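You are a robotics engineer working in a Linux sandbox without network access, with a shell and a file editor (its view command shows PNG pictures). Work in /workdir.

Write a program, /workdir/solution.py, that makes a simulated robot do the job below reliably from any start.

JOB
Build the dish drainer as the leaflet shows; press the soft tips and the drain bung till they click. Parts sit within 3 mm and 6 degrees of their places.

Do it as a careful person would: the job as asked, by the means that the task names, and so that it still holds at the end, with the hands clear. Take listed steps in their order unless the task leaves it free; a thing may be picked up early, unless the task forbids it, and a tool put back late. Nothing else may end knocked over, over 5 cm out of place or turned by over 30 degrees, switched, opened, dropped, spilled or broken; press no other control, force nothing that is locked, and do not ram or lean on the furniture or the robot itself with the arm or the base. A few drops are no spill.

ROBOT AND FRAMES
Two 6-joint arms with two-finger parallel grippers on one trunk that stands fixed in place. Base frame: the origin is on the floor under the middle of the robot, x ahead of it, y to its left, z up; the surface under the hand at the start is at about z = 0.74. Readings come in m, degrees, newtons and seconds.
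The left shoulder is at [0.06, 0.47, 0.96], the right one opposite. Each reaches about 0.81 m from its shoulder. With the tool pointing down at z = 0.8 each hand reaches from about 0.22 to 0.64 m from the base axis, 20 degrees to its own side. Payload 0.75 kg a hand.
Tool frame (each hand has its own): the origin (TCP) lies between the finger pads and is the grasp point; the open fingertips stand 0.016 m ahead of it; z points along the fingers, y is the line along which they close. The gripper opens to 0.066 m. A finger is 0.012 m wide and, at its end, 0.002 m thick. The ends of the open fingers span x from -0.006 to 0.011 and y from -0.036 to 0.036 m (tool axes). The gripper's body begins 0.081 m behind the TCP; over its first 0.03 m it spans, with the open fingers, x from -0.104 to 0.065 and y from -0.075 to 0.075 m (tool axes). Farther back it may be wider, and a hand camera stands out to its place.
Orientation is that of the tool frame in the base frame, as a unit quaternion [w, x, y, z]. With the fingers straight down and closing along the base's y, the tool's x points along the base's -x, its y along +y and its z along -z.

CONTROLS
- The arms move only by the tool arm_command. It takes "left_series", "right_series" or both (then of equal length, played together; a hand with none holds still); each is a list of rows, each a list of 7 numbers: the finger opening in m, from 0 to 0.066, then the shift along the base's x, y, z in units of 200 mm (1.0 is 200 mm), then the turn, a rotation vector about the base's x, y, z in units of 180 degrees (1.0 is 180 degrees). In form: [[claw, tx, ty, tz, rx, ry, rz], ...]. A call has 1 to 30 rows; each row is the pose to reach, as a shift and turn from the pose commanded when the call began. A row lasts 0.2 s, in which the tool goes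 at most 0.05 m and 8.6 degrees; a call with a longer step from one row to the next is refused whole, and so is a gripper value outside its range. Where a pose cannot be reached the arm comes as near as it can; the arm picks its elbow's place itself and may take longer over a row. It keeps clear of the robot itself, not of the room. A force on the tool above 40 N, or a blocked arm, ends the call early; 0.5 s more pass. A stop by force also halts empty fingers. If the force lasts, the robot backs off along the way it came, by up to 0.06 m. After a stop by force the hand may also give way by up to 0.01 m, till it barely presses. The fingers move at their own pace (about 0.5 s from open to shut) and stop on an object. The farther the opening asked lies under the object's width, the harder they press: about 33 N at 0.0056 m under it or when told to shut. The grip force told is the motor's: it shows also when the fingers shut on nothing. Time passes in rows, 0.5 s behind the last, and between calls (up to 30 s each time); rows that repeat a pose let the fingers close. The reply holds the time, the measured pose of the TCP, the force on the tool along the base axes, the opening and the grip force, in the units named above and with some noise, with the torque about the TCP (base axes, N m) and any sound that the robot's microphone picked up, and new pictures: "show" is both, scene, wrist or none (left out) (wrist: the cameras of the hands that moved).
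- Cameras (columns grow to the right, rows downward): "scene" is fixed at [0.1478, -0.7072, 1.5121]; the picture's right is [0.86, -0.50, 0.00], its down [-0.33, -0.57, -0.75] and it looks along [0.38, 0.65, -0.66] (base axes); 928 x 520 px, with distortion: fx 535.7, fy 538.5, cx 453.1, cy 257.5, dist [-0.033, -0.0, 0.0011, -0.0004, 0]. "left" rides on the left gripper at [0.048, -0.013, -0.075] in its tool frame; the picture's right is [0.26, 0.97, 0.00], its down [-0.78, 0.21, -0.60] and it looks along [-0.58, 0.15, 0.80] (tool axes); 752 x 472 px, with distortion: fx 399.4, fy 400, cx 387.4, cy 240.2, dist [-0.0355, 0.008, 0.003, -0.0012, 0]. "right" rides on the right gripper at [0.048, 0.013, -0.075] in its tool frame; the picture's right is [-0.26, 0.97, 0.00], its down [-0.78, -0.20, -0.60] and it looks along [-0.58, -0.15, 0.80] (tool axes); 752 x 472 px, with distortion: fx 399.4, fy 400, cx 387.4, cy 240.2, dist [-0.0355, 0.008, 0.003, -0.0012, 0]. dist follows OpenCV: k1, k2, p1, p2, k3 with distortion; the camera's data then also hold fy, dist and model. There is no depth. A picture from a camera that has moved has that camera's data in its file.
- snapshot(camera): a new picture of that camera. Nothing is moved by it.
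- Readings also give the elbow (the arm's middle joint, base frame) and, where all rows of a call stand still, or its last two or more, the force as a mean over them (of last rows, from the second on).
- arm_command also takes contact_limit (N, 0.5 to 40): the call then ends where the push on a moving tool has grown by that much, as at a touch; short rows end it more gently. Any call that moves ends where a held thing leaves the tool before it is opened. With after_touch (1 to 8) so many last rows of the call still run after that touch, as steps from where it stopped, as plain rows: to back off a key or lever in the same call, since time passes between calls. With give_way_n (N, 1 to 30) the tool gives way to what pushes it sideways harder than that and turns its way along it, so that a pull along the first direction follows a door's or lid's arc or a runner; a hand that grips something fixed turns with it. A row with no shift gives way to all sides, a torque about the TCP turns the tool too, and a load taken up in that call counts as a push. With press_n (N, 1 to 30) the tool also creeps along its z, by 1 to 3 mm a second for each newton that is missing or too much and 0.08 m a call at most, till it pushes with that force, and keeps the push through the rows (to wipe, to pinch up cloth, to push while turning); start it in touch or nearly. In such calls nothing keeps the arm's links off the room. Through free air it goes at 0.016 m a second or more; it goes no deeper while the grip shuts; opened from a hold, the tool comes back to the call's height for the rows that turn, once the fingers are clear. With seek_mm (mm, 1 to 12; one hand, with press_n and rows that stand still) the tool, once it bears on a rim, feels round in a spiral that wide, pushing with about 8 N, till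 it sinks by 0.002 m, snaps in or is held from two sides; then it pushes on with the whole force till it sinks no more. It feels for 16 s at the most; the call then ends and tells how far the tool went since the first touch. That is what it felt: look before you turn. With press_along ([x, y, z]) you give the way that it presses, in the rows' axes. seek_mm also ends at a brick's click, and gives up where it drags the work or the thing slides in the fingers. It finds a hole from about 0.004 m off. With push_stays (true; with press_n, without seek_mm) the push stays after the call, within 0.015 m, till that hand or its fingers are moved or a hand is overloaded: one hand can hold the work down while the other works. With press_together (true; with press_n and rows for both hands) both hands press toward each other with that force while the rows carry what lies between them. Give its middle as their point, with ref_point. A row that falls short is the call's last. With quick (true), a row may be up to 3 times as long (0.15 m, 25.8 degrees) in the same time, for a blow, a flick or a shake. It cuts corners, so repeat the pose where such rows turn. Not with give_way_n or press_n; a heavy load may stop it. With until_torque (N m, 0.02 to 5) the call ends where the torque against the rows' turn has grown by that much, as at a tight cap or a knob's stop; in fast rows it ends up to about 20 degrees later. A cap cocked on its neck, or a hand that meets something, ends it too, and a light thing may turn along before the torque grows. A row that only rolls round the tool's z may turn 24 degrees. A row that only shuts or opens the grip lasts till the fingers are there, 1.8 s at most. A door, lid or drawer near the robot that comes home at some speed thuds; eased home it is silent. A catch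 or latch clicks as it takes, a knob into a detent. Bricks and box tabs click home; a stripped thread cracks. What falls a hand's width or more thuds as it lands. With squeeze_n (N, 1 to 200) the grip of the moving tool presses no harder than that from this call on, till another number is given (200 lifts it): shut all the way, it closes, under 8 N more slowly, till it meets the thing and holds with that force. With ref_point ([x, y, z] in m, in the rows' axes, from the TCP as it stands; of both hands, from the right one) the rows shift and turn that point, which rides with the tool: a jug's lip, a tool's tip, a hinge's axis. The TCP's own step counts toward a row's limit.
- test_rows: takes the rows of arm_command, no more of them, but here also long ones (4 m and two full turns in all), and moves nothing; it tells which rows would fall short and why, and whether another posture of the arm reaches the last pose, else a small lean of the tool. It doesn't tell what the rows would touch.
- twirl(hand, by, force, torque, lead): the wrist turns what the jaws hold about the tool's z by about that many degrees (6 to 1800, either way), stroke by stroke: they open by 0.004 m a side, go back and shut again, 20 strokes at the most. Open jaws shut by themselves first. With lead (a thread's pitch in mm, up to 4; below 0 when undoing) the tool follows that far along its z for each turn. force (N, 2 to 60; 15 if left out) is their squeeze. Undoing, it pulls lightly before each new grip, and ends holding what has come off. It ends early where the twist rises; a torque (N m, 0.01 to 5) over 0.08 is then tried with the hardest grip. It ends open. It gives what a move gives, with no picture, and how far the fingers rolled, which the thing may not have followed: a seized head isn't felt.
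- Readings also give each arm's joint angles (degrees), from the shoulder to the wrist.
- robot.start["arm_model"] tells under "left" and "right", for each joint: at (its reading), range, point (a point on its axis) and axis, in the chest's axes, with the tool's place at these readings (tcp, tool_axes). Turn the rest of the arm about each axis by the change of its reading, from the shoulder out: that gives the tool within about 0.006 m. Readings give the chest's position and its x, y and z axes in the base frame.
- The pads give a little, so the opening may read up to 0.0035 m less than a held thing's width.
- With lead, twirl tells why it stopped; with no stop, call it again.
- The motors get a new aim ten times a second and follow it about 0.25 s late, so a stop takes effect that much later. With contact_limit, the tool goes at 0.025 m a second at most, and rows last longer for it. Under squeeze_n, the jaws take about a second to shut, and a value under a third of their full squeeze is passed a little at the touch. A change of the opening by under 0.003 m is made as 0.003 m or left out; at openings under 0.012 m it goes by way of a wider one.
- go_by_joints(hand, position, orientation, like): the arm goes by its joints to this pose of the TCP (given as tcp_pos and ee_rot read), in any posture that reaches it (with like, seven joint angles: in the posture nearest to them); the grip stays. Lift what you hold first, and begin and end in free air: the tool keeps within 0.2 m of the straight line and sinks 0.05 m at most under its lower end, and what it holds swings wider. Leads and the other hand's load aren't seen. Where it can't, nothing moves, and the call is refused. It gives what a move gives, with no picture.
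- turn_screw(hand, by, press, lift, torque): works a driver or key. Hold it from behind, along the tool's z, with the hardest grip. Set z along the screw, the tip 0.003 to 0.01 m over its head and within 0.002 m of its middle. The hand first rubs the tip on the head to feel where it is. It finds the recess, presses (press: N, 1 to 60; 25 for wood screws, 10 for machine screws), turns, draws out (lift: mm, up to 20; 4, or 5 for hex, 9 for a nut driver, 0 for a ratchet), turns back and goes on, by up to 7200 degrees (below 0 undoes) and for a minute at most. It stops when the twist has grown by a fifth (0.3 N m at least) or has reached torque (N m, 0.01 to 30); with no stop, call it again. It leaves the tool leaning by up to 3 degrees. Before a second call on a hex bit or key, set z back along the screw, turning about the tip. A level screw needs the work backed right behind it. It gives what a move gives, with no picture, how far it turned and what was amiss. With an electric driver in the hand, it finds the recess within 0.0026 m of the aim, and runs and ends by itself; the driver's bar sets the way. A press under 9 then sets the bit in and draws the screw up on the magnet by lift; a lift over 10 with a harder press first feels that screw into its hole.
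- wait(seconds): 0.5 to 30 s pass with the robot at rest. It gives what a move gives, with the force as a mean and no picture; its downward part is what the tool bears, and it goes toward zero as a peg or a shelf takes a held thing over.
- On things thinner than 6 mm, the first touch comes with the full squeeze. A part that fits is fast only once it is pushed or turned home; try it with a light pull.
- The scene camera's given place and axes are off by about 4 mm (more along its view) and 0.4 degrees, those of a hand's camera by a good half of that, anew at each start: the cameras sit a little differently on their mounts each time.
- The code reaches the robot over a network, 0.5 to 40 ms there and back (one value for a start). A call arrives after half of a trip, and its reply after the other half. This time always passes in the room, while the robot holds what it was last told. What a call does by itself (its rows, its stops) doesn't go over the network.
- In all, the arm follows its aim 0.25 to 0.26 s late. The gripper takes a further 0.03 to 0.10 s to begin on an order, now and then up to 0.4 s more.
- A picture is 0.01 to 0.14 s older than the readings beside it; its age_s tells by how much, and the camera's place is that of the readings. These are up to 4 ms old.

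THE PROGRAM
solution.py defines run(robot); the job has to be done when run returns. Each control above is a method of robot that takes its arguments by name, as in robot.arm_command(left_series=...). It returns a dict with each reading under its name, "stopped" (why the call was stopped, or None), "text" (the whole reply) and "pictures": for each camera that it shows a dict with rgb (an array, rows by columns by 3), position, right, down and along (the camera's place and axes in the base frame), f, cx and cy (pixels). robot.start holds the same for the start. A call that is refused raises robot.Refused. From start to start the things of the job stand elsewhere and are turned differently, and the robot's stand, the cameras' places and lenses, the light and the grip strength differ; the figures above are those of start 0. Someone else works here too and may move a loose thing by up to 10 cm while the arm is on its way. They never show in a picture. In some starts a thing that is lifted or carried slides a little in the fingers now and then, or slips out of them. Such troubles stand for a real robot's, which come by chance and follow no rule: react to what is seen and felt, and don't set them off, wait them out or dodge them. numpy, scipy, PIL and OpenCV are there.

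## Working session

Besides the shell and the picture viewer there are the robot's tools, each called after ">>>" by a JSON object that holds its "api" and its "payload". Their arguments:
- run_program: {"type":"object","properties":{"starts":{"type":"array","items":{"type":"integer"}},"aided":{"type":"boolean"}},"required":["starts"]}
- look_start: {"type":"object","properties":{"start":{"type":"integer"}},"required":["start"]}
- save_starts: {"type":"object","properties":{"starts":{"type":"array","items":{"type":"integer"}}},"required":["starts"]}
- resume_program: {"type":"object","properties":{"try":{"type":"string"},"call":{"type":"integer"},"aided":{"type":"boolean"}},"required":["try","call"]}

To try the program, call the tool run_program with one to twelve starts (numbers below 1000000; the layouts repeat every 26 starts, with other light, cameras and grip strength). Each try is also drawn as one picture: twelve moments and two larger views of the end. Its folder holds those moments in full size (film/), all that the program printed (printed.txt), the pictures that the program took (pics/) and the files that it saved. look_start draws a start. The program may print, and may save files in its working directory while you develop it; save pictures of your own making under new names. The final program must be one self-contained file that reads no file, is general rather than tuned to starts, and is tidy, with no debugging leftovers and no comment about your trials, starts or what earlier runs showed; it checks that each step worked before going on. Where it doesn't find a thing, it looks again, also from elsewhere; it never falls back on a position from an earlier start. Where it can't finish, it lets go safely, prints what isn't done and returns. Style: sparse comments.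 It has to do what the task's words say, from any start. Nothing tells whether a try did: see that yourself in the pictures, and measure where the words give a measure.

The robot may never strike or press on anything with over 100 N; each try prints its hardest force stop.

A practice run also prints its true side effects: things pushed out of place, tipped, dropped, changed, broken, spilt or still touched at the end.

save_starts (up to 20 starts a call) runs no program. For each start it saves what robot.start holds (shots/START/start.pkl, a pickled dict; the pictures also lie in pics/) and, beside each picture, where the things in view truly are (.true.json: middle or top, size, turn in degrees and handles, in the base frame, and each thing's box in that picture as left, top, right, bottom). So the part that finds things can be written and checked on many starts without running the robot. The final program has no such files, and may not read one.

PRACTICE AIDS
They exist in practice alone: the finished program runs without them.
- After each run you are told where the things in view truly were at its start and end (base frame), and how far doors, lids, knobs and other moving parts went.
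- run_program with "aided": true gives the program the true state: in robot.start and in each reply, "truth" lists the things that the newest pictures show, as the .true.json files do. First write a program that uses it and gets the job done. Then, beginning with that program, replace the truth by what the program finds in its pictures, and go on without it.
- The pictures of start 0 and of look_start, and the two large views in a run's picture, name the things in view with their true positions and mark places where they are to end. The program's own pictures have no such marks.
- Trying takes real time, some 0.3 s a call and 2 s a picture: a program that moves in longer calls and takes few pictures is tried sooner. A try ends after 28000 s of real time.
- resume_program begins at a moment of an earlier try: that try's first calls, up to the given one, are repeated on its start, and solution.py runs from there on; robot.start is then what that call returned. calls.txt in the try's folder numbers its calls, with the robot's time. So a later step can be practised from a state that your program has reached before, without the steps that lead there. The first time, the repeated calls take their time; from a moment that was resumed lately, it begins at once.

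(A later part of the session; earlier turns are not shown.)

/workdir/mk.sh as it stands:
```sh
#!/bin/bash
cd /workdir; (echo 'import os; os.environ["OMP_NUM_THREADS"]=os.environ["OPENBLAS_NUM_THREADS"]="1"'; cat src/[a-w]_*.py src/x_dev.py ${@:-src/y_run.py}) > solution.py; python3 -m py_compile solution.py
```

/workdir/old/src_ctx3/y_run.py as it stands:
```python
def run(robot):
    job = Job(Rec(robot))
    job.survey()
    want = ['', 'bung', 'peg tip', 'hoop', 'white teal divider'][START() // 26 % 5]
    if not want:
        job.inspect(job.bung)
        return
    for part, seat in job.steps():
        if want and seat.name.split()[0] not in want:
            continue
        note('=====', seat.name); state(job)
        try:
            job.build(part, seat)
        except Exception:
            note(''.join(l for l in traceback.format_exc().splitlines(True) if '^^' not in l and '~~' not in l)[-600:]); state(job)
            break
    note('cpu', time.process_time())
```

```bash
cd /workdir; cat src/h_look.py
```

```text
# ---------------------------------------------------------------- looking

def tinted(pic, shape, P):
    """Whether the picture shows the part's colour at these points."""
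    kind, least = shape.tint
    layer = pic.layer(kind)
    return pic.sample(layer, pic.project(P)[None])[0] > np.median(layer[::8, ::8]) + least


def hints(pics, shape, count):
    """Places where the pictures show the part's colour and nothing known, the likeliest first."""
    cell = min(shape.core / 2, .005)
    xs, ys = np.arange(1.5 * shape.size - .345, .3, cell), np.arange(shape.size - .6, .6 - shape.size, cell)
    P = np.c_[tuple(grid(xs, ys, [0]))]
    P[:, 2] = ground(P) + 1.6 * shape.core
    votes, looks = np.zeros(len(P)), np.full(len(P), .4)
    for pic in pics:
        bare = np.nonzero(pic.open_at(pic.project(P), np.where(pic.local(P)[:, 2] > .05, 8, 0)))[0]
        for piece in np.array_split(bare, len(bare) // 30000 + 1) if len(bare) else []:
            votes[piece] += tinted(pic, shape, P[piece])
        looks[bare] += 1
    score = cv2.GaussianBlur((votes / looks).reshape(len(xs), -1), (0, 0), .6 * shape.core / cell).ravel()
    out = []
    while len(out) < count and score.max() > .2:
        out.append(P[score.argmax()])
        score[norm(P - out[-1], axis=1) < shape.size + shape.core] = 0
    return out


def nearest_pictures(pics, place, count):
    return sorted((pic for pic in pics if pic.shows(place + np.outer([0, .01], EZ), 8).any()), key=lambda pic: norm(pic.eye - place))[:count]


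def examine(pics, shape, place, radius):
    """Fits of the part as it may rest near this place, the best first."""
    step = max(.002, radius / 8)
    turning = np.clip(2.2 * step / shape.size, 10 * DEG, 30 * DEG)
    prior = spread([.01, .01, .002], np.array([7, 7, 20]) * DEG)
    fits = []
    for rest in shape.rests:
        starts = search(pics, shape, pose(place) @ shape.yaws(rest, turning), disc(radius, step), 3)
        fits += [Fit(pics, shape.edges, T, prior) for T in starts]
        if shape.core > .01 and max(fit.share for fit in fits) < .7 and rest is shape.rests[0]:
            tipped = np.concatenate([pose(place, turn(o * a * DEG)) @ shape.yaws(rest, 15 * DEG) for o in SIDES for a in (10, 20)])
            fits += [Fit(pics, shape.edges, T, spread(.01, 7 * DEG)) for T in search(pics, shape, tipped, disc(radius, step), 5)]
        if shape.core > .01 and max(fit.share for fit in fits) > .7:
            break
    return sorted(fits, key=lambda fit: fit.missed - fit.support)


def refit(pics, shape, T, prior, shifts, turns=(np.zeros(3),), pivot=None):
    """Fits a part that should be at T; where that fits badly, these shifts and turns are searched as well."""
    fit = Fit(pics, shape.edges, T, prior)
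    if fit.share < .72:
        pivot = moved(T, shape.middle) if pivot is None else pivot
        poses = [pose(pivot, turn(v)) @ pose(-pivot) @ T for v in turns]
        for start in search(pics, shape, poses, shifts, 3, False):
            other = Fit(pics, shape.edges, start, prior)
            if other.support - other.missed > fit.support - fit.missed + .15 * (fit.support + fit.missed):
                fit = other
    return fit


class Scout:
    """Moves the arms about, takes pictures and keeps track of where things are."""

    def __init__(self, robot):
        self.robot, self.pictures = robot, []
        self.arms = [Arm(robot, 'left'), Arm(robot, 'right')]
        scene = Picture(robot.start['pictures']['scene'])
        self.kit = find_kit(scene)
        if self.kit is None:
            self.settle_in(pose((.5, 0, TABLE)))
            scene = Picture(robot.snapshot(camera='scene')['pictures']['scene'])
            self.kit = find_kit(scene)
        if self.kit is None:
            raise Trouble('the tray is not to be seen')
        self.settle_in(self.kit)

    def settle_in(self, kit):
        self.room = Room(self.arms, kit, np.array(self.robot.start['pictures']['scene']['position']))
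        for arm in self.arms:
            arm.place(kit)
            arm.fit_fingers(Picture(self.robot.start['pictures'][arm.name]))
        self.stand_aside()

    def stand_aside(self):
        for arm in self.arms:
            if norm(arm.q - arm.aside) > .1:
                self.travel(arm, arm.aside)

    def travel(self, arm, q, berth=.012, **options):
        room, other = self.room, self.room.other(arm)
        if not arm.synced:
            arm.sync()
        opening = arm.width if arm.held else arm.opening
        if not other.held and q is not arm.park and room.clearance(arm, q[None], opening)[0] < \
                min(.014, room.clearance(arm, q[None], opening, other=NOBODY)[0]):
            self.travel(other, other.park)
        path, pace = room.path(arm, q, opening, berth=berth), 1.
        if path is None and not other.held and q is not arm.park and norm(other.q - other.park) > .2:
            self.travel(other, other.park)
            path = room.path(arm, q, opening, berth=berth)
        if path is None:
            path, pace = room.path(arm, q, opening, .005, berth=0), .5
        if path is None:
            raise Trouble(f'the {arm.name} arm finds no free way')
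        note('  travel', arm.name, len(path), pace, q / DEG)  #D
        return arm.follow(path, pace, **options)

    def keep(self, pic):
        pic.hands = {arm: arm.hand() for arm in self.arms}
        for old in self.pictures[:-2]:
            old.layers.clear()
        self.pictures = self.pictures[-13:] + [pic]
        record(self, pic)  #D
        return pic

    def overview(self):
        """A picture of the fixed camera, placed by the tray."""
        self.stand_aside()
        pic = Picture(self.robot.snapshot(camera='scene')['pictures']['scene']).seen_from(self.kit)
        pic.cover(np.concatenate([arm.solids() for arm in self.arms]))
        pic.hide(self.room.things())
        pic.T = fit_camera(pic, kit_edges(pic.eye), spread(.004, .3 * DEG), (6, 4, 3, 2)).T
        return self.keep(pic)

    def look(self, arm, q=None, opening=None):
        """Takes a picture with this arm's camera, at the joint angles q if given, and learns from it where the camera is."""
        if q is None:
            reply = arm.send([arm.aim], show='wrist') if opening in (None, arm.opening) else arm.open(opening, show='wrist')
        elif arm.held or arm.opening == WIDE:
            reply = self.travel(arm, q, show='wrist')
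        else:
            self.travel(arm, q)
            reply = arm.open(WIDE, show='wrist')
        other = self.room.other(arm)
        other.read(reply)
        pic = Picture(reply['pictures'][arm.name])
        if len(arm.sightings) < 5 and arm.width > .06:
            arm.fit_fingers(pic)
        pic.T, J = arm.camera(arm.q)
        pic.cover(np.concatenate([arm.solids()[:4], other.solids(), [self.room.leaflet]]))
        pic.hide(self.room.things())
        cov = 2 * J @ arm.cov @ J.T + np.linalg.inv(spread(.0004, .07 * DEG))
        E, prior = kit_edges(pic.eye), np.linalg.inv(cov)
        doubt = pic.f[0] * np.sqrt(np.trace(cov[3:, 3:]) / 3 + np.trace(cov[:3, :3]) / 3 / .25 ** 2)
        starts = [None]
        if doubt > 2.5:
            rolls = np.arange(-4, 5) * 1.5 * DEG if doubt > 10 else [0.]
            starts += [pic.T @ pose(R=turn([d[1] / 430, -d[0] / 430, 0]) @ rot_z(-roll))
                       for d, roll in search_picture(pic, E[pic.shows(E[:, :3])], int(min(66, 3.5 * doubt + 6)), rolls, 3)]
        fit = max((fit_camera(pic, E, prior, (7, 5, 3, 2) if doubt > 2.5 else (5, 3, 2), T) for T in starts), key=lambda fit: fit.support)
        note('  look', arm.name, 'doubt %.1f share %.2f support %.0f' % (doubt, fit.share, fit.support), offset(fit.T, pic.T) * UNITS)  #D
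        if fit.share > .45 and fit.support > (20 if doubt < 5 else 60):
            arm.sightings.append((arm.q, fit.T, fit.info))
            arm.calibrate()
            pic.T = arm.camera(arm.q)[0]
        return self.keep(pic)

    def viewpoint(self, arm, P, distance, pitch, unlike=(), without=(), other=None):
        """Joint angles from which the camera sees the points P well, from about this far and this steeply, and
        not along the directions in unlike."""
        room, middle = self.room, P.mean(0)
        other = room.other(arm).solids() if other is None else other
        bearing, steep, far = grid(np.arange(0, 360, 15) * DEG, np.array([15, 27, 40, 55, 70, 85]) * DEG, (1, 1.25, 1.6, 2.1))
        rays = np.c_[np.cos(steep) * np.cos(bearing), np.cos(steep) * np.sin(bearing), -np.sin(steep)]
        eyes = middle - rays * (distance * far)[:, None]
        R = axes(rays, np.cross(EZ, rays))[:, None] @ rot_z(np.arange(0, 360, 20) * DEG) @ rot_x(-.2)
        Q = arm.solve(pose(eyes[:, None], R) @ inverse(arm.mount))
        cost = np.where(leeway(Q) > 3 * DEG, np.abs(strain(Q)) + .15 * norm(Q - arm.q, axis=2), np.inf)
        own = 1.5 * np.log(far) + np.abs(steep - pitch * DEG) + sum(1.7 * np.abs(rays @ unit(way)) ** 2.5 for way in unlike)
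        usable = np.nonzero(cost.min(1) < np.inf)[0]
        B, screens = np.vstack([room.fixed, room.things(*without)]), np.concatenate([other, [room.leaflet]])
        for point in P:
            D, sight = B[:, :3] - point, eyes[usable] - point
            near = norm(D, axis=1) > B[:, 3] + .001
            along = unit(sight) @ D[near].T
            behind = ((along > 0) & (along * along > (D[near] ** 2).sum(1) - B[near, 3] ** 2)).any(1)
            own[usable] += 4 / len(P) * (behind | (struck(screens, point, sight, .001) < 1))
        cost += own[:, None]
        order = np.argsort(cost, None)[:min(900, (cost < np.inf).sum())]
        for piece in np.array_split(Q.reshape(-1, 6)[order], 15):
            clear = room.clearance(arm, piece, arm.width if arm.held else WIDE, other=other) > .016 if len(piece) else []
            if any(clear):
                return piece[np.argmax(clear)]
        return None

    def calibrate(self, arm):
        """Views of the tray from several sides show the arm's errors."""
        for bearing, tilt, roll in ((-45, 0, 0), (-10, 15, 40), (-80, 20, -50), (-50, 35, 70), (-45, 20, 0), (-20, 10, -30), (-60, 10, 20)):
            R = rot_z(bearing * arm.side * DEG) @ rot_y(np.pi - tilt * DEG) @ rot_z(roll * arm.side * DEG)
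            sights = arm.mount[:3, 3] + np.outer(np.arange(.36 if not arm.sightings else .28, .46, .02), arm.mount[:3, :3] @ unit([0, -.15, 1]))
            Q = arm.solve(pose(EZ * FLOOR - sights @ R.T, R))
            Q = Q[leeway(Q) > 0]
            Q = Q[self.room.clearance(arm, Q, WIDE, other=NOBODY) > .015] if len(Q) else Q
            if len(arm.sightings) < 4 and len(Q):
                self.look(arm, Q[0])
        if len(arm.sightings) < 3:
            raise Trouble(f'the {arm.name} camera cannot make out the tray')

    def sweep(self, arm, places, pitch=75, unlike=()):
        """Pictures from high up of these places."""
        pics = []
        for x, y in places:
            q = self.viewpoint(arm, np.array([[x, y, .02]]), .34, pitch, unlike, other=NOBODY)
            if q is not None:
                pics.append(self.look(arm, q))
        return pics

    def screen(self, pics, *without):
        B = np.vstack([self.room.fixed, self.room.things(*without)])
        for pic in pics:
            pic.hide(B)
        return pics

    def spot(self, part, pics):
        """Looks for a part in these pictures: where it was before, then by its colour or else round about."""
        shape, found = part.shape, []
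        self.screen(pics, part)
        for T in part.former:
            seen = nearest_pictures(pics, moved(T, shape.middle), 3)
            fit = Fit(seen, shape.edges, T, spread(.006, 8 * DEG))
            found += [fit] if fit.share > .6 and fit.support > 300 * shape.size else []
        near = [moved(T, shape.middle) + d for T in part.former[:1] for d in sorted(disc(.101, .05), key=norm)]
        for place in [] if found else hints(pics, shape, 5) if shape.tint else near:
            seen = nearest_pictures(pics, place, 3)
            fits = examine(seen, shape, place, max(.7 * shape.size, .008)) if seen else []
            fit = fits[0] if fits else None
            note('  spot', shape.name, place * 1e3, len(seen), fit and (moved(fit.T, shape.middle) * 1e3, fit.T[:3, 2], '%.2f %.0f' % (fit.share, fit.support)))  #D
            if fit and fit.share > .4 and fit.support > 300 * shape.size * (.4 if len(seen) < 2 else 1):
                found.append(fit)
                if fit.share > .6:
                    break
        if found:
            fit = max(found, key=lambda fit: fit.share)
            part.T, part.info, part.sure = fit.T, softened(np.linalg.inv(fit.cov), spread(.002, 5 * DEG)), False
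        note('found', shape.name, None if part.T is None else (part.middle * 1e3, part.T[:3, 2]))  #D
        return bool(found)

    def find(self, part, start=0):
        """Searches for a lost part in ever wider rounds, with the hands high up."""
        near = moved(part.former[0], part.shape.middle) if part.former else np.zeros(3)
        for arm in self.arms:
            if norm(arm.q - arm.park) > .1:
                self.travel(arm, arm.park)
        pics, self.room.wary = [], True
        try:
            for stage in range(start, 3):
                arm = self.watcher(near)
                if stage == 0:
                    pics += self.sweep(arm, [near[:2]], 85)
                    pics += self.sweep(arm, [near[:2]], 50, [pic.eye - near for pic in pics])
                else:
                    pics = pics[-4:] + [self.overview()]
                    for arm in [arm] if stage == 1 else [arm for arm in self.arms if not arm.held]:
                        places = near[:2] + SIDES[:, :2] * .1 if stage == 1 else np.c_[tuple(grid((-.24, .12), (.05, .27, .5)))] * [1, arm.side]
                        pics += self.sweep(arm, places, 60)
                        self.travel(arm, arm.park)
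                if self.spot(part, pics):
                    return True
            return False
        finally:
            self.room.wary = False

    def absent(self, part, pic):
        """Whether this picture shows that the part is not where it should be."""
        if norm(part.middle - pic.eye) > .4 or not pic.open_at(pic.project(part.middle), np.array(.016), 15):
            return False
        fit = Fit(self.screen([pic], part), part.shape.edges, part.T, spread(.003, 6 * DEG), (7, 4, 2))
        if fit.share < .4 and fit.missed > 3: note('  absent?', part.shape.name, '%.2f %.1f' % (fit.share, fit.missed))  #D
        return fit.share < .25 and fit.missed > 300 * part.shape.size + 2

    def watcher(self, place):
        """The free arm that is nearest to a place."""
        return min((arm for arm in self.arms if not arm.held), key=lambda arm: norm(arm.base[:2, 3] - place[:2]))

    def inspect(self, part):
        """Close views from different sides, till it is clear how the part lies."""
        shape, arm, pics = part.shape, self.watcher(part.middle), []
        for _ in range(4):
            P = moved(part.T, shape.solid[::len(shape.solid) // 6 + 1, :3])
            q = self.viewpoint(arm, P, .14 + 1.3 * shape.size, 55, [pic.eye - part.middle for pic in pics], [part], NOBODY)
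            if q is None:
                break
            pics.append(self.look(arm, q))
            if len(pics) < 2:
                continue
            fits = examine(self.screen(pics, part), shape, part.middle, .008 + .1 * shape.size)
            fits.insert(0, Fit(pics, shape.edges, part.T, spread(.01, 10 * DEG)))
            fit = max(fits, key=lambda fit: fit.support - fit.missed)
            rival = max([f.share for f in fits if angle(f.T[:3, 2], fit.T[:3, 2]) > .6], default=0)
            ribs = shape.ribs(pics, fit.T) if shape.name == 'teal cup' else 1
            note('  inspect', shape.name, moved(fit.T, shape.middle) * 1e3, fit.T[:3, 2], 'share %.2f rival %.2f' % (fit.share, rival), ribs)  #D
            part.T, part.info = fit.T @ pose(R=rot_z(np.pi / 2 * (ribs < 0))), softened(np.linalg.inv(fit.cov), spread(.0006, .7 * DEG))
            part.sure = fit.share > .45 and not self.absent(part, pics[-1])
            if not part.sure:
                break
            if fit.share > rival + .1 and abs(ribs) > .3:
                break
        return part.sure

    def confirm(self, part, pics, doubt=spread(.0007, 1 * DEG)):
        """Refines a part's pose by these pictures; False if they show that it is not there."""
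        prior = softened(part.info, doubt)
        fit = refit(self.screen(pics, part), part.shape, part.T, prior, disc(.008, .0015))
        note('  confirm', part.shape.name, 'share %.2f support %.0f' % (fit.share, fit.support), offset(fit.T, part.T) * UNITS)  #D
        if fit.share > .45:
            part.T, part.info = fit.T, softened(fit.info + prior, spread(.0003, .3 * DEG))
        return fit.share > .45 or fit.missed < 6

    def measure(self, arm, pics):
        """The fit of the part in this hand, in the hand's frame."""
        shape = arm.held.shape
        own = [pic.seen_from(pic.hands[arm]) for pic in self.screen(pics, arm.held)]
        for far, step, turning in ((.014, .002, np.arange(-40, 41, 5)), (.03, .003, np.arange(-180, 180, 8))):
            fit = refit(own, shape, arm.grip, arm.grip_info, disc(far, step)[:, [0, 2, 1]], np.outer(turning * DEG, EY), EZ * .008)
            if fit.share > .45 or len(pics) < 2:
                break
        note('  measure', shape.name, len(pics), 'share %.2f support %.0f' % (fit.share, fit.support), offset(fit.T, arm.grip) * UNITS, np.sqrt(np.diag(fit.cov))[:3] * 1e3)  #D
        return fit
```

```bash
cd /workdir; cat src/j_job.py; : > src/y_run.py; ./mk.sh; wc -l solution.py
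```

```text
# ---------------------------------------------------------------- the job

def under(P, height):
    return np.reshape(P, (-1, 3)).mean(0) * [1, 1, 0] + EZ * height


class Job(Builder):
    def __init__(self, robot):
        super().__init__(robot)
        peg, hoop, tip = Peg(), Hoop(), Tip()
        bung, teal, white, tips = Part(Bung()), Part(Cup(True)), Part(Cup(False)), [Part(tip) for _ in range(4)]
        pegs = [Part(peg, pose(under(holder, BOARD))) for holder in PEG_HOLDERS]
        hoops = [Part(hoop, pose(under(pair, BOARD))) for pair in HOOP_HOLDERS.reshape(-1, 2, 3)[::-1]]
        self.divider = Part(Divider(), pose(under(DIVIDER_HOLDER, BOARD)))
        self.holder = Seat("the divider's holder", [self.divider], under(DIVIDER_HOLDER, BOARD), DIVIDER_HOLDER[2] - BOARD)
        self.loose = [teal] + tips + [bung, white]
        self.room.parts = pegs + hoops + [self.divider] + self.loose
        for part in pegs + hoops + [self.divider]:
            part.info, part.sure = spread([.0007, .0007, .0003], 1 * DEG), True
        posts = [Seat(f'peg {k + 1}', pegs, under(PEG_SOCKETS[k], FLOOR), .0194) for k in (1, 2, 0, 3)]
        cups = [Seat(f'the {name} cup', [cup], CUP_SEATS[name], .011) for name, cup in (('white', white), ('teal', teal))]
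        self.seats = [Seat('the drain bung', [bung], under(DRAIN, FLOOR), .0059, True), *posts,
                      *(Seat(f'the tip on {post.name}', tips, EZ * .087, .013, True, post) for post in posts),
                      *(Seat(f'hoop {k + 1}', hoops, under(HOOP_SOCKETS[2 * k:2 * k + 2], FLOOR), .0154) for k in range(5, -1, -1)),
                      *cups, Seat('the divider', [self.divider], EZ * .003, .082, base=cups[1])]

    def survey(self):
        room = self.room
        scene = self.overview()
        card = find_leaflet([scene])
        if card.share > .4:
            room.leaflet = moved(card.T, Leaflet().solid)
        scene.cover(np.concatenate([arm.solids() for arm in self.arms] + [[room.leaflet]]))
        pics = [scene]
        for arm in self.arms:
            self.calibrate(arm)
            pics += self.sweep(arm, np.array([(-.16, .12), (.1, .16), (.1, .4), (-.14, .4)]) * [1, arm.side])
            self.travel(arm, arm.park)
        for part in self.loose:
            self.spot(part, pics)
        room.wary = False
        for part in self.loose:
            if part.T is None:
                self.find(part, 2)

    def locate(self, part):
        for _ in range(3):
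            if part.T is None and not self.find(part):
                break
            if part.sure or self.inspect(part):
                return
            part.lose()
        raise Trouble(f'the {part.shape.name} is not to be found')

    def make_way(self):
        """Fetches the loose parts that the pegs and hoops would put out of reach."""
        for part in self.loose:
            if part.T is not None and not part.seat and part.middle[0] > TRAY_HALF[0] and abs(part.middle[1]) < .3:
                seat = next(seat for seat in self.seats if part in seat.parts)
                now, parts = self.room.parts, [Part(s.parts[0].shape, s.T) for s in self.seats[:self.seats.index(seat)]]
                self.room.parts = parts + [other for other in now if other in self.loose or other is self.divider]
                plan = Plan(self.room, part, seat)
                free = plan.pick() or plan.fetch() and plan.cost < 4
                self.room.parts = now
                note('AHEAD', part.shape.name, bool(free), plan.cost)  #D
                if not free:
                    self.attempt(self.bring, part)

    def holding(self, part):
        return next((arm for arm in self.arms if arm.held is part), None)

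    def bring(self, part, failures=0, clear=True):
        """Moves a part that is hard to get at to a free spot, or else first what is in the way to it."""
        self.locate(part)
        plan = Plan(self.room, part)
        how, cost = plan.fetch(), plan.cost + 1.5 * failures
        others = [other for other in self.loose + [self.divider] if other is not part and other.T is not None and not other.seat
                  and norm(other.middle - part.middle) < .2]
        for other in sorted(others, key=lambda other: norm(other.middle - part.middle))[:3] if clear and cost > 7 else []:
            if plan.fetch([other]) and plan.cost + 3.5 < cost:
                note('CLEAR', other.shape.name, cost, plan.cost)  #D
                return self.lift_divider() if other is self.divider else self.bring(other, clear=False)
        if how is None:
            raise Trouble(f'the {part.shape.name} cannot be taken')
        arm, grasp, width, place = how
        note('FETCH', part.shape.name, arm.name, '%.1f' % cost, arm.solve(part.T @ grasp) / DEG, inverse(grasp)[:3, 2], grasp[:3, 3] * 1e3, width)  #D
        self.take(arm, part, grasp, width, SHORT)
        self.lay(arm, place, True)

    def lift_divider(self):
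        """Gets the divider into the right hand, so that the left one can reach past its holder."""
        (left, right), part = self.arms, self.divider
        for _ in range(5):
            if right.held:
                return self.travel(right, right.park)
            if not left.held:
                self.locate(part)
            plan = Plan(self.room, part, self.holder)
            how = plan.passing(left, left.grip, left.grip_width, part.shape.costs)[1] if left.held else plan.pick()
            if how and left.held:
                self.hand_over(left, *how[1])
            elif how:
                self.take(how[0], part, *how[1:])
        raise Trouble('the divider cannot be taken out of the way')

    def build(self, part, seat, failures=0):
        """Takes the part to the seat, with as many changes of grasp as that needs."""
        for _ in range(14):
            arm = self.holding(part)
            if not arm and self.holding(self.divider):
                if failures < 5 and (part.T is None or norm(part.middle - DIVIDER_HOLDER) < .2):
                    self.lift_divider()
                    self.bring(part, clear=False)
                self.build(self.divider, self.holder)
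                self.divider.seat = None
                continue
            if not arm:
                self.empty_hands()
                self.locate(part)
                plan = Plan(self.room, part, seat)
                how = plan.pick()
                if how is None or plan.cost > 12 - failures and plan.fetch() and plan.cost < 4:
                    self.bring(part, failures)
                    continue
                note('PICK', part.shape.name, how[0].name, '%.1f' % plan.cost, how[0].solve(part.T @ how[1]) / DEG, inverse(how[1])[:3, 2], how[1][:3, 3] * 1e3)  #D
                self.take(how[0], part, *how[1:])
                continue
            plan, other = Plan(self.room, part, seat), self.room.other(arm)
            kind, how = plan.onward(arm) or ('', None)
            note('NEXT', kind, '%.1f' % plan.cost)  #D
            if kind == 'lay':
                self.lay(arm, how)
            elif kind == 'pass':
                self.hand_over(arm, *how)
            elif kind != 'seat':
                self.put_away(arm)
            elif self.insert(arm, seat, how):
                if not self.check(part, seat, [self.look(other), self.look(arm)]) and not arm.clicked:
                    raise Trouble(f'the {part.shape.name} is not home')
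                part.seat = seat
                return
        raise Trouble(f'the {part.shape.name} does not get to its place')

    def hand_over(self, giver, q, grasp, width):
        part, taker = giver.held, self.room.other(giver)
        planned = giver.hand(q) @ giver.grip
        self.travel(giver, q)
        self.gauge(giver, .0008)
        if norm(offset(part.T, planned) / np.repeat([.006, 7 * DEG], 3)) < 1:
            self.take(taker, part, grasp, width)

    def put_away(self, arm):
        """Sets the held part down on a free spot just as it hangs in the fingers."""
        plan = Plan(self.room, arm.held)
        place = plan.place_for(arm, inverse(arm.grip), arm.grip_width, plan.free_spots())
        if place is None:
            raise Trouble(f'there is no place for the {arm.held.shape.name}')
        self.lay(arm, place, True)

    def empty_hands(self):
        for arm in self.arms:
            if arm.held:
                self.put_away(arm)

    def recover(self):
        """After a mishap: sees which hands still hold something and takes them clear of the work."""
        for arm in self.arms:
            arm.ease()
            if arm.held:
                arm.open(0)
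                if arm.width < least_width(arm.grip_width):
                    arm.held.lose()
                    arm.held = None
                    arm.open(arm.grip_width + PLAY)
            ways = [raised(arm.hand(), np.linspace(0, .04, 5))] + [backed(arm.hand(), np.linspace(0, .04, 5))] * (not arm.held)
            ways = [Q for Q in map(arm.solve, ways) if (leeway(Q) > -3 * DEG).all()]
            room = [self.room.clearance(arm, Q, arm.width) for Q in ways]
            if ways and room[0][0] < .004:
                arm.slide(arm.hand(ways[np.argmax([r.sum() for r in room])][-1]), .2, False)

    def attempt(self, action, *things):
        """Whether the action went through; if not, the hands are made ready for the next."""
        try:
            action(*things)
            return True
        except (Trouble, self.robot.Refused) as trouble:
            print('Trouble:', trouble)
            note('TROUBLE', trouble); state(self)  #D
        if action != self.recover:
            self.attempt(self.recover)
        return False

    def fill(self, seat):
        for failures in range(7):
            spare = [part for part in seat.parts if not part.seat]
            held = [arm.held for arm in self.arms if arm.held in spare]
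            lost = [part for part in self.loose if part.T is None and part.former]
            for part in lost[:2 * (failures < 4)]:
                self.attempt(self.locate, part)
            if self.attempt(self.build, (held or spare[failures // 4 % len(spare):])[0], seat, failures):
                return
        self.attempt(self.empty_hands)

    def review(self):
        """Looks the built parts over from all round; one that is not home counts as not built."""
        pics = []
        for arm in self.arms:
            for y in (.08, -.08):
                place = np.array([[0, y, .06]])
                q = self.viewpoint(arm, place, .26, 45, [pic.eye - place[0] for pic in pics[-1:]], other=NOBODY)
                pics += [] if q is None else [self.look(arm, q)]
            self.travel(arm, arm.park)
        for seat in self.seats:
            part = seat.part
            if part and not self.check(part, seat, pics) and not self.check(part, seat, self.close_ups(part)):
                part.seat, part.sure = None, False

    def close_ups(self, part):
        arm, pics = self.watcher(part.middle), []
        for _ in range(2):
            P = moved(part.T, part.shape.solid[::len(part.shape.solid) // 6 + 1, :3])
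            q = self.viewpoint(arm, P, .14 + 1.3 * part.shape.size, 35, [pic.eye - part.middle for pic in pics], [part], NOBODY)
            pics += [] if q is None else [self.look(arm, q)]
        return pics

    def work(self):
        self.survey()
        for _ in range(3):
            for seat in self.seats:
                if not seat.part and (not seat.base or seat.base.part):
                    note('=====', seat.name); state(self)  #D
                    self.fill(seat)
                    if seat is self.seats[0]:
                        self.make_way()
            self.attempt(self.review)
            if all(seat.part for seat in self.seats):
                break

    def finish(self):
        self.attempt(self.empty_hands)
        for arm in self.arms:
            self.attempt(self.travel, arm, arm.park)


def run(robot):
    robot = Rec(robot)  #D
    try:
        job = Job(robot)
    except (Trouble, robot.Refused) as trouble:
        print('Nothing is built:', trouble)
        return
    job.attempt(job.work)
    job.finish()
    undone = [seat.name for seat in job.seats if not seat.part]
    print('Not done: ' + ', '.join(undone) if undone else 'The dish drainer is built.')
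    note('END', undone, 'cpu', time.process_time())  #D
2308 solution.py
```

>>> {"api": "run_program", "payload": {"starts": [8,0,2,3,10,1]}}

```text
start 8: the program ran to its end; ended at 1366 s after 812 calls; force stops 1, the hardest at 40 N; side effects: none; picture: runs/018_start8/film.png
truly, at the start (base frame, m): plate hoop middle [0.518, 0.368, 0.798], turned -90.0 degrees; plate hoop middle [0.518, 0.332, 0.798], turned -90.0 degrees; plate hoop middle [0.518, 0.296, 0.798], turned -90.0 degrees; plate hoop middle [0.518, 0.26, 0.798], turned -90.0 degrees; plate hoop middle [0.518, 0.224, 0.798], turned -90.0 degrees; plate hoop middle [0.518, 0.188, 0.798], turned -90.0 degrees; bamboo peg middle [0.533, -0.202, 0.802], turned 90.0 degrees; bamboo peg middle [0.533, -0.252, 0.802], turned 90.0 degrees; bamboo peg middle [0.533, -0.302, 0.802], turned 90.0 degrees; bamboo peg middle [0.533, -0.352, 0.802], turned 90.0 degrees; white cutlery cup middle [0.656, -0.196, 0.794], turned -175.0 degrees; teal cutlery cup middle [0.665, -0.384, 0.794], turned -113.0 degrees; orange cup divider middle [0.658, 0.293, 0.803], turned -90.0 degrees; soft peg tip middle [0.565, -0.318, 0.762], turned -9.0 degrees; soft peg tip middle [0.561, -0.385, 0.762], turned 84.0 degrees; soft peg tip middle [0.574, -0.264, 0.762], turned -36.0 degrees
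truly, at the end (base frame, m): plate hoop middle [0.508, -0.034, 0.804], turned -90.0 degrees; plate hoop middle [0.508, -0.002, 0.804], turned -90.0 degrees; plate hoop middle [0.507, 0.032, 0.804], turned -90.0 degrees; plate hoop middle [0.508, 0.063, 0.804], turned -90.0 degrees; plate hoop middle [0.507, 0.096, 0.804], turned -90.0 degrees; plate hoop middle [0.507, 0.127, 0.804], turned -90.0 degrees; bamboo peg middle [0.597, 0.071, 0.808], turned 151.0 degrees; bamboo peg middle [0.598, 0.019, 0.808], turned 166.0 degrees; bamboo peg middle [0.597, 0.123, 0.808], turned -75.0 degrees; bamboo peg middle [0.598, -0.033, 0.808], turned 166.0 degrees; white cutlery cup middle [0.582, -0.104, 0.8], turned -90.0 degrees; teal cutlery cup middle [0.512, -0.104, 0.8], turned -90.0 degrees; orange cup divider middle [0.513, -0.104, 0.813], turned 90.0 degrees; soft peg tip middle [0.597, 0.123, 0.855], turned 97.0 degrees; soft peg tip middle [0.597, 0.071, 0.855], turned 60.0 degrees; soft peg tip middle [0.598, -0.033, 0.855], turned 39.0 degrees
The dish drainer is built.

start 0: the program ran to its end; ended at 1885 s after 1171 calls; force stops 0; side effects: none; picture: runs/018_start0/film.png
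truly, at the start (base frame, m): plate hoop middle [0.518, 0.368, 0.798], turned -90.0 degrees; plate hoop middle [0.518, 0.332, 0.798], turned -90.0 degrees; plate hoop middle [0.518, 0.296, 0.798], turned -90.0 degrees; plate hoop middle [0.518, 0.26, 0.798], turned -90.0 degrees; plate hoop middle [0.518, 0.224, 0.798], turned -90.0 degrees; plate hoop middle [0.518, 0.188, 0.798], turned -90.0 degrees; bamboo peg middle [0.533, -0.202, 0.802], turned 90.0 degrees; bamboo peg middle [0.533, -0.252, 0.802], turned 90.0 degrees; bamboo peg middle [0.533, -0.302, 0.802], turned 90.0 degrees; bamboo peg middle [0.533, -0.352, 0.802], turned 90.0 degrees; white cutlery cup middle [0.629, -0.431, 0.788], turned -73.0 degrees; teal cutlery cup middle [0.659, -0.251, 0.794], turned 108.0 degrees; orange cup divider middle [0.658, 0.293, 0.803], turned -90.0 degrees; soft peg tip middle [0.361, -0.361, 0.75], turned -105.0 degrees; soft peg tip middle [0.397, -0.266, 0.75], turned -93.0 degrees; soft peg tip middle [0.48, -0.232, 0.762], turned 151.0 degrees
truly, at the end (base frame, m): plate hoop middle [0.507, -0.033, 0.804], turned -90.0 degrees; plate hoop middle [0.507, -0.002, 0.804], turned -90.0 degrees; plate hoop middle [0.507, 0.03, 0.804], turned -90.0 degrees; plate hoop middle [0.507, 0.062, 0.804], turned -90.0 degrees; plate hoop middle [0.507, 0.096, 0.804], turned -90.0 degrees; plate hoop middle [0.507, 0.128, 0.804], turned -90.0 degrees; bamboo peg middle [0.597, 0.071, 0.808], turned 131.0 degrees; bamboo peg middle [0.597, 0.019, 0.808], turned 165.0 degrees; bamboo peg middle [0.597, 0.123, 0.808], turned -68.0 degrees; bamboo peg middle [0.597, -0.033, 0.808], turned 165.0 degrees; white cutlery cup middle [0.581, -0.104, 0.8], turned -90.0 degrees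; teal cutlery cup middle [0.511, -0.105, 0.8], turned 88.0 degrees; orange cup divider middle [0.51, -0.104, 0.813], turned 88.0 degrees; soft peg tip middle [0.597, 0.123, 0.855], turned 120.0 degrees; soft peg tip middle [0.597, 0.071, 0.855], turned 117.0 degrees; soft peg tip middle [0.597, 0.019, 0.855], turned -134.0 degrees
ung
Trouble: there is no place for the bung
Trouble: there is no place for the bung
Trouble: there is no place for the bung
Trouble: there is no place for the bung
Trouble: there is no place for the bung
Trouble: there is no place for the bung
Trouble: there is no place for the bung
Trouble: there is no place for the bung
Trouble: there is no place for the bung
Trouble: there is no place for the bung
Trouble: there is no place for the bung
Trouble: there is no place for the bung
Trouble: there is no place for the bung
Trouble: there is no place for the bung
Trouble: there is no place for the bung
Trouble: there is no place for the bung
Trouble: there is no place for the bung
Trouble: there is no place for the bung
Trouble: there is no place for the bung
Trouble: there is no place for the bung
Trouble: there is no place for the bung
Trouble: there is no place for the bung
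Trouble: there is no place for the bung
Trouble: there is no place for the bung
Trouble: there is no place for the bung
Trouble: there is no place for the bung
Trouble: there is no place for the bung
Trouble: there is no place for the bung
Trouble: there is no place for the bung
Trouble: there is no place for the bung
Trouble: there is no place for the bung
Trouble: there is no place for the bung
Trouble: there is no place for the bung
Trouble: there is no place for the bung
Trouble: there is no place for the bung
Trouble: there is no place for the bung
Trouble: there is no place for the bung
Trouble: there is no place for the bung
Trouble: there is no place for the bung
Trouble: there is no place for the bung
Trouble: there is no place for the bung
Trouble: there is no place for the bung
Trouble: there is no place for the bung
Trouble: there is no place for the bung
Trouble: there is no place for the bung
Trouble: there is no place for the bung
Trouble: there is no place for the bung
Trouble: there is no place for the bung
Trouble: there is no place for the bung
Trouble: there is no place for the bung
Trouble: there is no place for the bung
Trouble: there is no place for the bung
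Trouble: there is no place for the bung
Trouble: there is no place for the bung
Trouble: there is no place for the bung
Trouble: there is no place for the bung
Trouble: there is no place for the bung
Trouble: there is no place for the bung
Trouble: there is no place for the bung
Trouble: there is no place for the bung
Trouble: the right arm cannot reach on
Trouble: the hoop is not home
The dish drainer is built.

start 2: the program ran to its end; ended at 1984 s after 1244 calls; force stops 0; side effects: none; picture: runs/018_start2/film.png
truly, at the start (base frame, m): plate hoop middle [0.518, 0.368, 0.798], turned -90.0 degrees; plate hoop middle [0.518, 0.332, 0.798], turned -90.0 degrees; plate hoop middle [0.518, 0.296, 0.798], turned -90.0 degrees; plate hoop middle [0.518, 0.26, 0.798], turned -90.0 degrees; plate hoop middle [0.518, 0.224, 0.798], turned -90.0 degrees; plate hoop middle [0.518, 0.188, 0.798], turned -90.0 degrees; bamboo peg middle [0.533, -0.202, 0.802], turned 90.0 degrees; bamboo peg middle [0.533, -0.252, 0.802], turned 90.0 degrees; bamboo peg middle [0.533, -0.302, 0.802], turned 90.0 degrees; bamboo peg middle [0.533, -0.352, 0.802], turned 90.0 degrees; white cutlery cup middle [0.599, -0.213, 0.794], turned 127.0 degrees; teal cutlery cup middle [0.711, -0.349, 0.794], turned 149.0 degrees; orange cup divider middle [0.658, 0.293, 0.803], turned -90.0 degrees; soft peg tip middle [0.492, -0.238, 0.762], turned -104.0 degrees; soft peg tip middle [0.396, -0.254, 0.75], turned -18.0 degrees; soft peg tip middle [0.397, -0.167, 0.75], turned -115.0 degrees
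truly, at the end (base frame, m): plate hoop middle [0.506, -0.034, 0.804], turned -90.0 degrees; plate hoop middle [0.507, 0.0, 0.804], turned -90.0 degrees; plate hoop middle [0.506, 0.032, 0.804], turned -90.0 degrees; plate hoop middle [0.507, 0.062, 0.804], turned -90.0 degrees; plate hoop middle [0.506, 0.096, 0.804], turned -90.0 degrees; plate hoop middle [0.506, 0.128, 0.804], turned -90.0 degrees; bamboo peg middle [0.596, 0.071, 0.808], turned 135.0 degrees; bamboo peg middle [0.596, 0.019, 0.808], turned 168.0 degrees; bamboo peg middle [0.596, 0.123, 0.808], turned -93.0 degrees; bamboo peg middle [0.596, -0.033, 0.808], turned 58.0 degrees; white cutlery cup middle [0.581, -0.104, 0.8], turned 90.0 degrees; teal cutlery cup middle [0.51, -0.105, 0.8], turned 91.0 degrees; orange cup divider middle [0.51, -0.104, 0.813], turned 91.0 degrees; soft peg tip middle [0.596, -0.033, 0.855], turned -69.0 degrees; soft peg tip middle [0.596, 0.019, 0.855], turned 18.0 degrees; soft peg tip middle [0.596, 0.123, 0.855], turned -27.0 degrees
 no place for the bung
Trouble: there is no place for the bung
Trouble: there is no place for the bung
Trouble: there is no place for the bung
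Trouble: there is no place for the bung
Trouble: there is no place for the bung
Trouble: there is no place for the bung
Trouble: there is no place for the bung
Trouble: there is no place for the bung
Trouble: there is no place for the bung
Trouble: there is no place for the bung
Trouble: there is no place for the bung
Trouble: there is no place for the bung
Trouble: there is no place for the bung
Trouble: there is no place for the bung
Trouble: there is no place for the bung
Trouble: there is no place for the bung
Trouble: there is no place for the bung
Trouble: there is no place for the bung
Trouble: there is no place for the bung
Trouble: there is no place for the bung
Trouble: there is no place for the bung
Trouble: there is no place for the bung
Trouble: there is no place for the bung
Trouble: there is no place for the bung
Trouble: there is no place for the bung
Trouble: there is no place for the bung
Trouble: there is no place for the bung
Trouble: there is no place for the bung
Trouble: there is no place for the bung
Trouble: there is no place for the bung
Trouble: there is no place for the bung
Trouble: there is no place for the bung
Trouble: there is no place for the bung
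Trouble: there is no place for the bung
Trouble: there is no place for the bung
Trouble: there is no place for the bung
Trouble: there is no place for the bung
Trouble: there is no place for the bung
Trouble: there is no place for the bung
Trouble: there is no place for the bung
Trouble: there is no place for the bung
Trouble: there is no place for the bung
Trouble: there is no place for the bung
Trouble: there is no place for the bung
Trouble: there is no place for the bung
Trouble: there is no place for the bung
Trouble: there is no place for the bung
Trouble: there is no place for the bung
Trouble: there is no place for the bung
Trouble: there is no place for the bung
Trouble: there is no place for the bung
Trouble: there is no place for the bung
Trouble: there is no place for the bung
Trouble: there is no place for the bung
Trouble: there is no place for the bung
Trouble: there is no place for the bung
Trouble: the teal cup is not where it was
Trouble: the teal cup is not where it was
Trouble: the teal cup is not where it was
Trouble: the teal cup is not where it was
Trouble: the teal cup is not where it was
The dish drainer is built.

start 3: the program ran to its end; ended at 1415 s after 835 calls; force stops 0; side effects: none; picture: runs/018_start3/film.png
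truly, at the start (base frame, m): plate hoop middle [0.518, 0.368, 0.798], turned -90.0 degrees; plate hoop middle [0.518, 0.332, 0.798], turned -90.0 degrees; plate hoop middle [0.518, 0.296, 0.798], turned -90.0 degrees; plate hoop middle [0.518, 0.26, 0.798], turned -90.0 degrees; plate hoop middle [0.518, 0.224, 0.798], turned -90.0 degrees; plate hoop middle [0.518, 0.188, 0.798], turned -90.0 degrees; bamboo peg middle [0.533, -0.202, 0.802], turned 90.0 degrees; bamboo peg middle [0.533, -0.252, 0.802], turned 90.0 degrees; bamboo peg middle [0.533, -0.302, 0.802], turned 90.0 degrees; bamboo peg middle [0.533, -0.352, 0.802], turned 90.0 degrees; white cutlery cup middle [0.719, -0.273, 0.794], turned 73.0 degrees; teal cutlery cup middle [0.71, -0.355, 0.794], turned -142.0 degrees; orange cup divider middle [0.658, 0.293, 0.803], turned -90.0 degrees; soft peg tip middle [0.588, -0.382, 0.762], turned 25.0 degrees; soft peg tip middle [0.396, 0.0, 0.75], turned -24.0 degrees; soft peg tip middle [0.502, -0.216, 0.762], turned 87.0 degrees
truly, at the end (base frame, m): plate hoop middle [0.507, -0.034, 0.804], turned -90.0 degrees; plate hoop middle [0.507, -0.002, 0.804], turned -90.0 degrees; plate hoop middle [0.507, 0.03, 0.804], turned -90.0 degrees; plate hoop middle [0.507, 0.062, 0.804], turned -90.0 degrees; plate hoop middle [0.507, 0.094, 0.804], turned -90.0 degrees; plate hoop middle [0.507, 0.128, 0.804], turned -90.0 degrees; bamboo peg middle [0.597, 0.071, 0.808], turned 151.0 degrees; bamboo peg middle [0.597, 0.019, 0.808], turned 167.0 degrees; bamboo peg middle [0.597, 0.123, 0.808], turned -69.0 degrees; bamboo peg middle [0.597, -0.033, 0.808], turned 59.0 degrees; white cutlery cup middle [0.581, -0.105, 0.8], turned 180.0 degrees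; teal cutlery cup middle [0.512, -0.104, 0.8], turned 89.0 degrees; orange cup divider middle [0.512, -0.104, 0.813], turned 89.0 degrees; soft peg tip middle [0.597, 0.019, 0.855], turned 107.0 degrees; soft peg tip middle [0.597, 0.071, 0.855], turned 30.0 degrees; soft peg tip middle [0.597, 0.123, 0.855], turned -167.0 degrees
Trouble: the hoop is not home
Trouble: the teal cup is not where it was
The dish drainer is built.

start 10: the program ran to its end; ended at 1399 s after 811 calls; force stops 0; side effects: none; picture: runs/018_start10/film.png
truly, at the start (base frame, m): plate hoop middle [0.518, 0.368, 0.798], turned -90.0 degrees; plate hoop middle [0.518, 0.332, 0.798], turned -90.0 degrees; plate hoop middle [0.518, 0.296, 0.798], turned -90.0 degrees; plate hoop middle [0.518, 0.26, 0.798], turned -90.0 degrees; plate hoop middle [0.518, 0.224, 0.798], turned -90.0 degrees; plate hoop middle [0.518, 0.188, 0.798], turned -90.0 degrees; bamboo peg middle [0.533, -0.202, 0.802], turned 90.0 degrees; bamboo peg middle [0.533, -0.252, 0.802], turned 90.0 degrees; bamboo peg middle [0.533, -0.302, 0.802], turned 90.0 degrees; bamboo peg middle [0.533, -0.352, 0.802], turned 90.0 degrees; white cutlery cup middle [0.614, -0.27, 0.794], turned -104.0 degrees; teal cutlery cup middle [0.611, -0.373, 0.794], turned -164.0 degrees; orange cup divider middle [0.658, 0.293, 0.803], turned -90.0 degrees; soft peg tip middle [0.432, -0.249, 0.762], turned -96.0 degrees; soft peg tip middle [0.417, -0.362, 0.762], turned 108.0 degrees; soft peg tip middle [0.495, -0.21, 0.762], turned 54.0 degrees
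truly, at the end (base frame, m): plate hoop middle [0.507, -0.031, 0.804], turned -90.0 degrees; plate hoop middle [0.507, -0.001, 0.804], turned -90.0 degrees; plate hoop middle [0.507, 0.033, 0.804], turned -90.0 degrees; plate hoop middle [0.507, 0.062, 0.804], turned -90.0 degrees; plate hoop middle [0.507, 0.097, 0.804], turned -90.0 degrees; plate hoop middle [0.507, 0.129, 0.804], turned -90.0 degrees; bamboo peg middle [0.597, 0.072, 0.808], turned 137.0 degrees; bamboo peg middle [0.597, 0.02, 0.808], turned 165.0 degrees; bamboo peg middle [0.597, 0.124, 0.808], turned -78.0 degrees; bamboo peg middle [0.597, -0.032, 0.808], turned 44.0 degrees; white cutlery cup middle [0.582, -0.104, 0.8], turned -90.0 degrees; teal cutlery cup middle [0.512, -0.104, 0.8], turned -90.0 degrees; orange cup divider middle [0.512, -0.103, 0.813], turned 90.0 degrees; soft peg tip middle [0.597, 0.072, 0.855], turned -10.0 degrees; soft peg tip middle [0.597, 0.124, 0.855], turned 153.0 degrees; soft peg tip middle [0.597, 0.02, 0.855], turned 137.0 degrees
The dish drainer is built.

start 1: the program ran to its end; ended at 1481 s after 837 calls; force stops 0; side effects: none; picture: runs/018_start1/film.png
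truly, at the start (base frame, m): plate hoop middle [0.518, 0.368, 0.798], turned -90.0 degrees; plate hoop middle [0.518, 0.332, 0.798], turned -90.0 degrees; plate hoop middle [0.518, 0.296, 0.798], turned -90.0 degrees; plate hoop middle [0.518, 0.26, 0.798], turned -90.0 degrees; plate hoop middle [0.518, 0.224, 0.798], turned -90.0 degrees; plate hoop middle [0.518, 0.188, 0.798], turned -90.0 degrees; bamboo peg middle [0.533, -0.202, 0.802], turned 90.0 degrees; bamboo peg middle [0.533, -0.252, 0.802], turned 90.0 degrees; bamboo peg middle [0.533, -0.302, 0.802], turned 90.0 degrees; bamboo peg middle [0.533, -0.352, 0.802], turned 90.0 degrees; white cutlery cup middle [0.602, -0.207, 0.794], turned 165.0 degrees; teal cutlery cup middle [0.723, -0.378, 0.794], turned 86.0 degrees; orange cup divider middle [0.658, 0.293, 0.803], turned -90.0 degrees; soft peg tip middle [0.376, -0.312, 0.751], turned -54.0 degrees; soft peg tip middle [0.485, -0.204, 0.762], turned -37.0 degrees; soft peg tip middle [0.497, -0.395, 0.762], turned 104.0 degrees
truly, at the end (base frame, m): plate hoop middle [0.508, -0.034, 0.804], turned -90.0 degrees; plate hoop middle [0.508, 0.001, 0.804], turned -90.0 degrees; plate hoop middle [0.507, 0.033, 0.804], turned -90.0 degrees; plate hoop middle [0.508, 0.065, 0.804], turned -90.0 degrees; plate hoop middle [0.507, 0.097, 0.804], turned -90.0 degrees; plate hoop middle [0.508, 0.129, 0.804], turned -90.0 degrees; bamboo peg middle [0.597, 0.072, 0.808], turned 164.0 degrees; bamboo peg middle [0.598, 0.02, 0.808], turned 166.0 degrees; bamboo peg middle [0.597, 0.124, 0.808], turned -14.0 degrees; bamboo peg middle [0.598, -0.032, 0.808], turned 59.0 degrees; white cutlery cup middle [0.581, -0.103, 0.8], turned -90.0 degrees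; teal cutlery cup middle [0.512, -0.104, 0.8], turned 89.0 degrees; orange cup divider middle [0.513, -0.104, 0.813], turned 89.0 degrees; soft peg tip middle [0.597, 0.124, 0.855], turned 152.0 degrees; soft peg tip middle [0.598, 0.02, 0.855], turned 29.0 degrees; soft peg tip middle [0.598, -0.032, 0.855], turned 95.0 degrees
Trouble: the tip is not where it was
The dish drainer is built.
```

```bash
cd /workdir; cp -r src old/src_run018; for s in 8 0 2 3 10 1; do echo "## $s"; grep -E "=====|TROUBLE|END|!! [a-zA-Z]" runs/018_start$s/log.txt | grep -v "=====" | uniq -c -f2 | cut -c1-200 | head -14; done
```

```text
## 8
      1 244 439| !! stopped in row 1 (right hand): the force on the tool passed its limit at 40 N (the reading thud
      1 812 1366| END [] cpu 38.146608028
## 0
    104 52 136| TROUBLE there is no place for the bung
      1 563 805| TROUBLE the right arm cannot reach on
      1 959 1517| TROUBLE the hoop is not home
      1 1171 1885| END [] cpu 54.0019508
## 2
    104 33 97| TROUBLE there is no place for the bung
      5 1101 1724| TROUBLE the teal cup is not where it was
      1 1244 1984| END [] cpu 52.858778232
## 3
      1 525 894| TROUBLE the hoop is not home
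      1 671 1104| TROUBLE the teal cup is not where it was
      1 835 1415| END [] cpu 41.677576693
## 10
      1 811 1399| END [] cpu 41.960259991
## 1
      1 246 474| TROUBLE the tip is not where it was
      1 837 1481| END [] cpu 42.703085072
```

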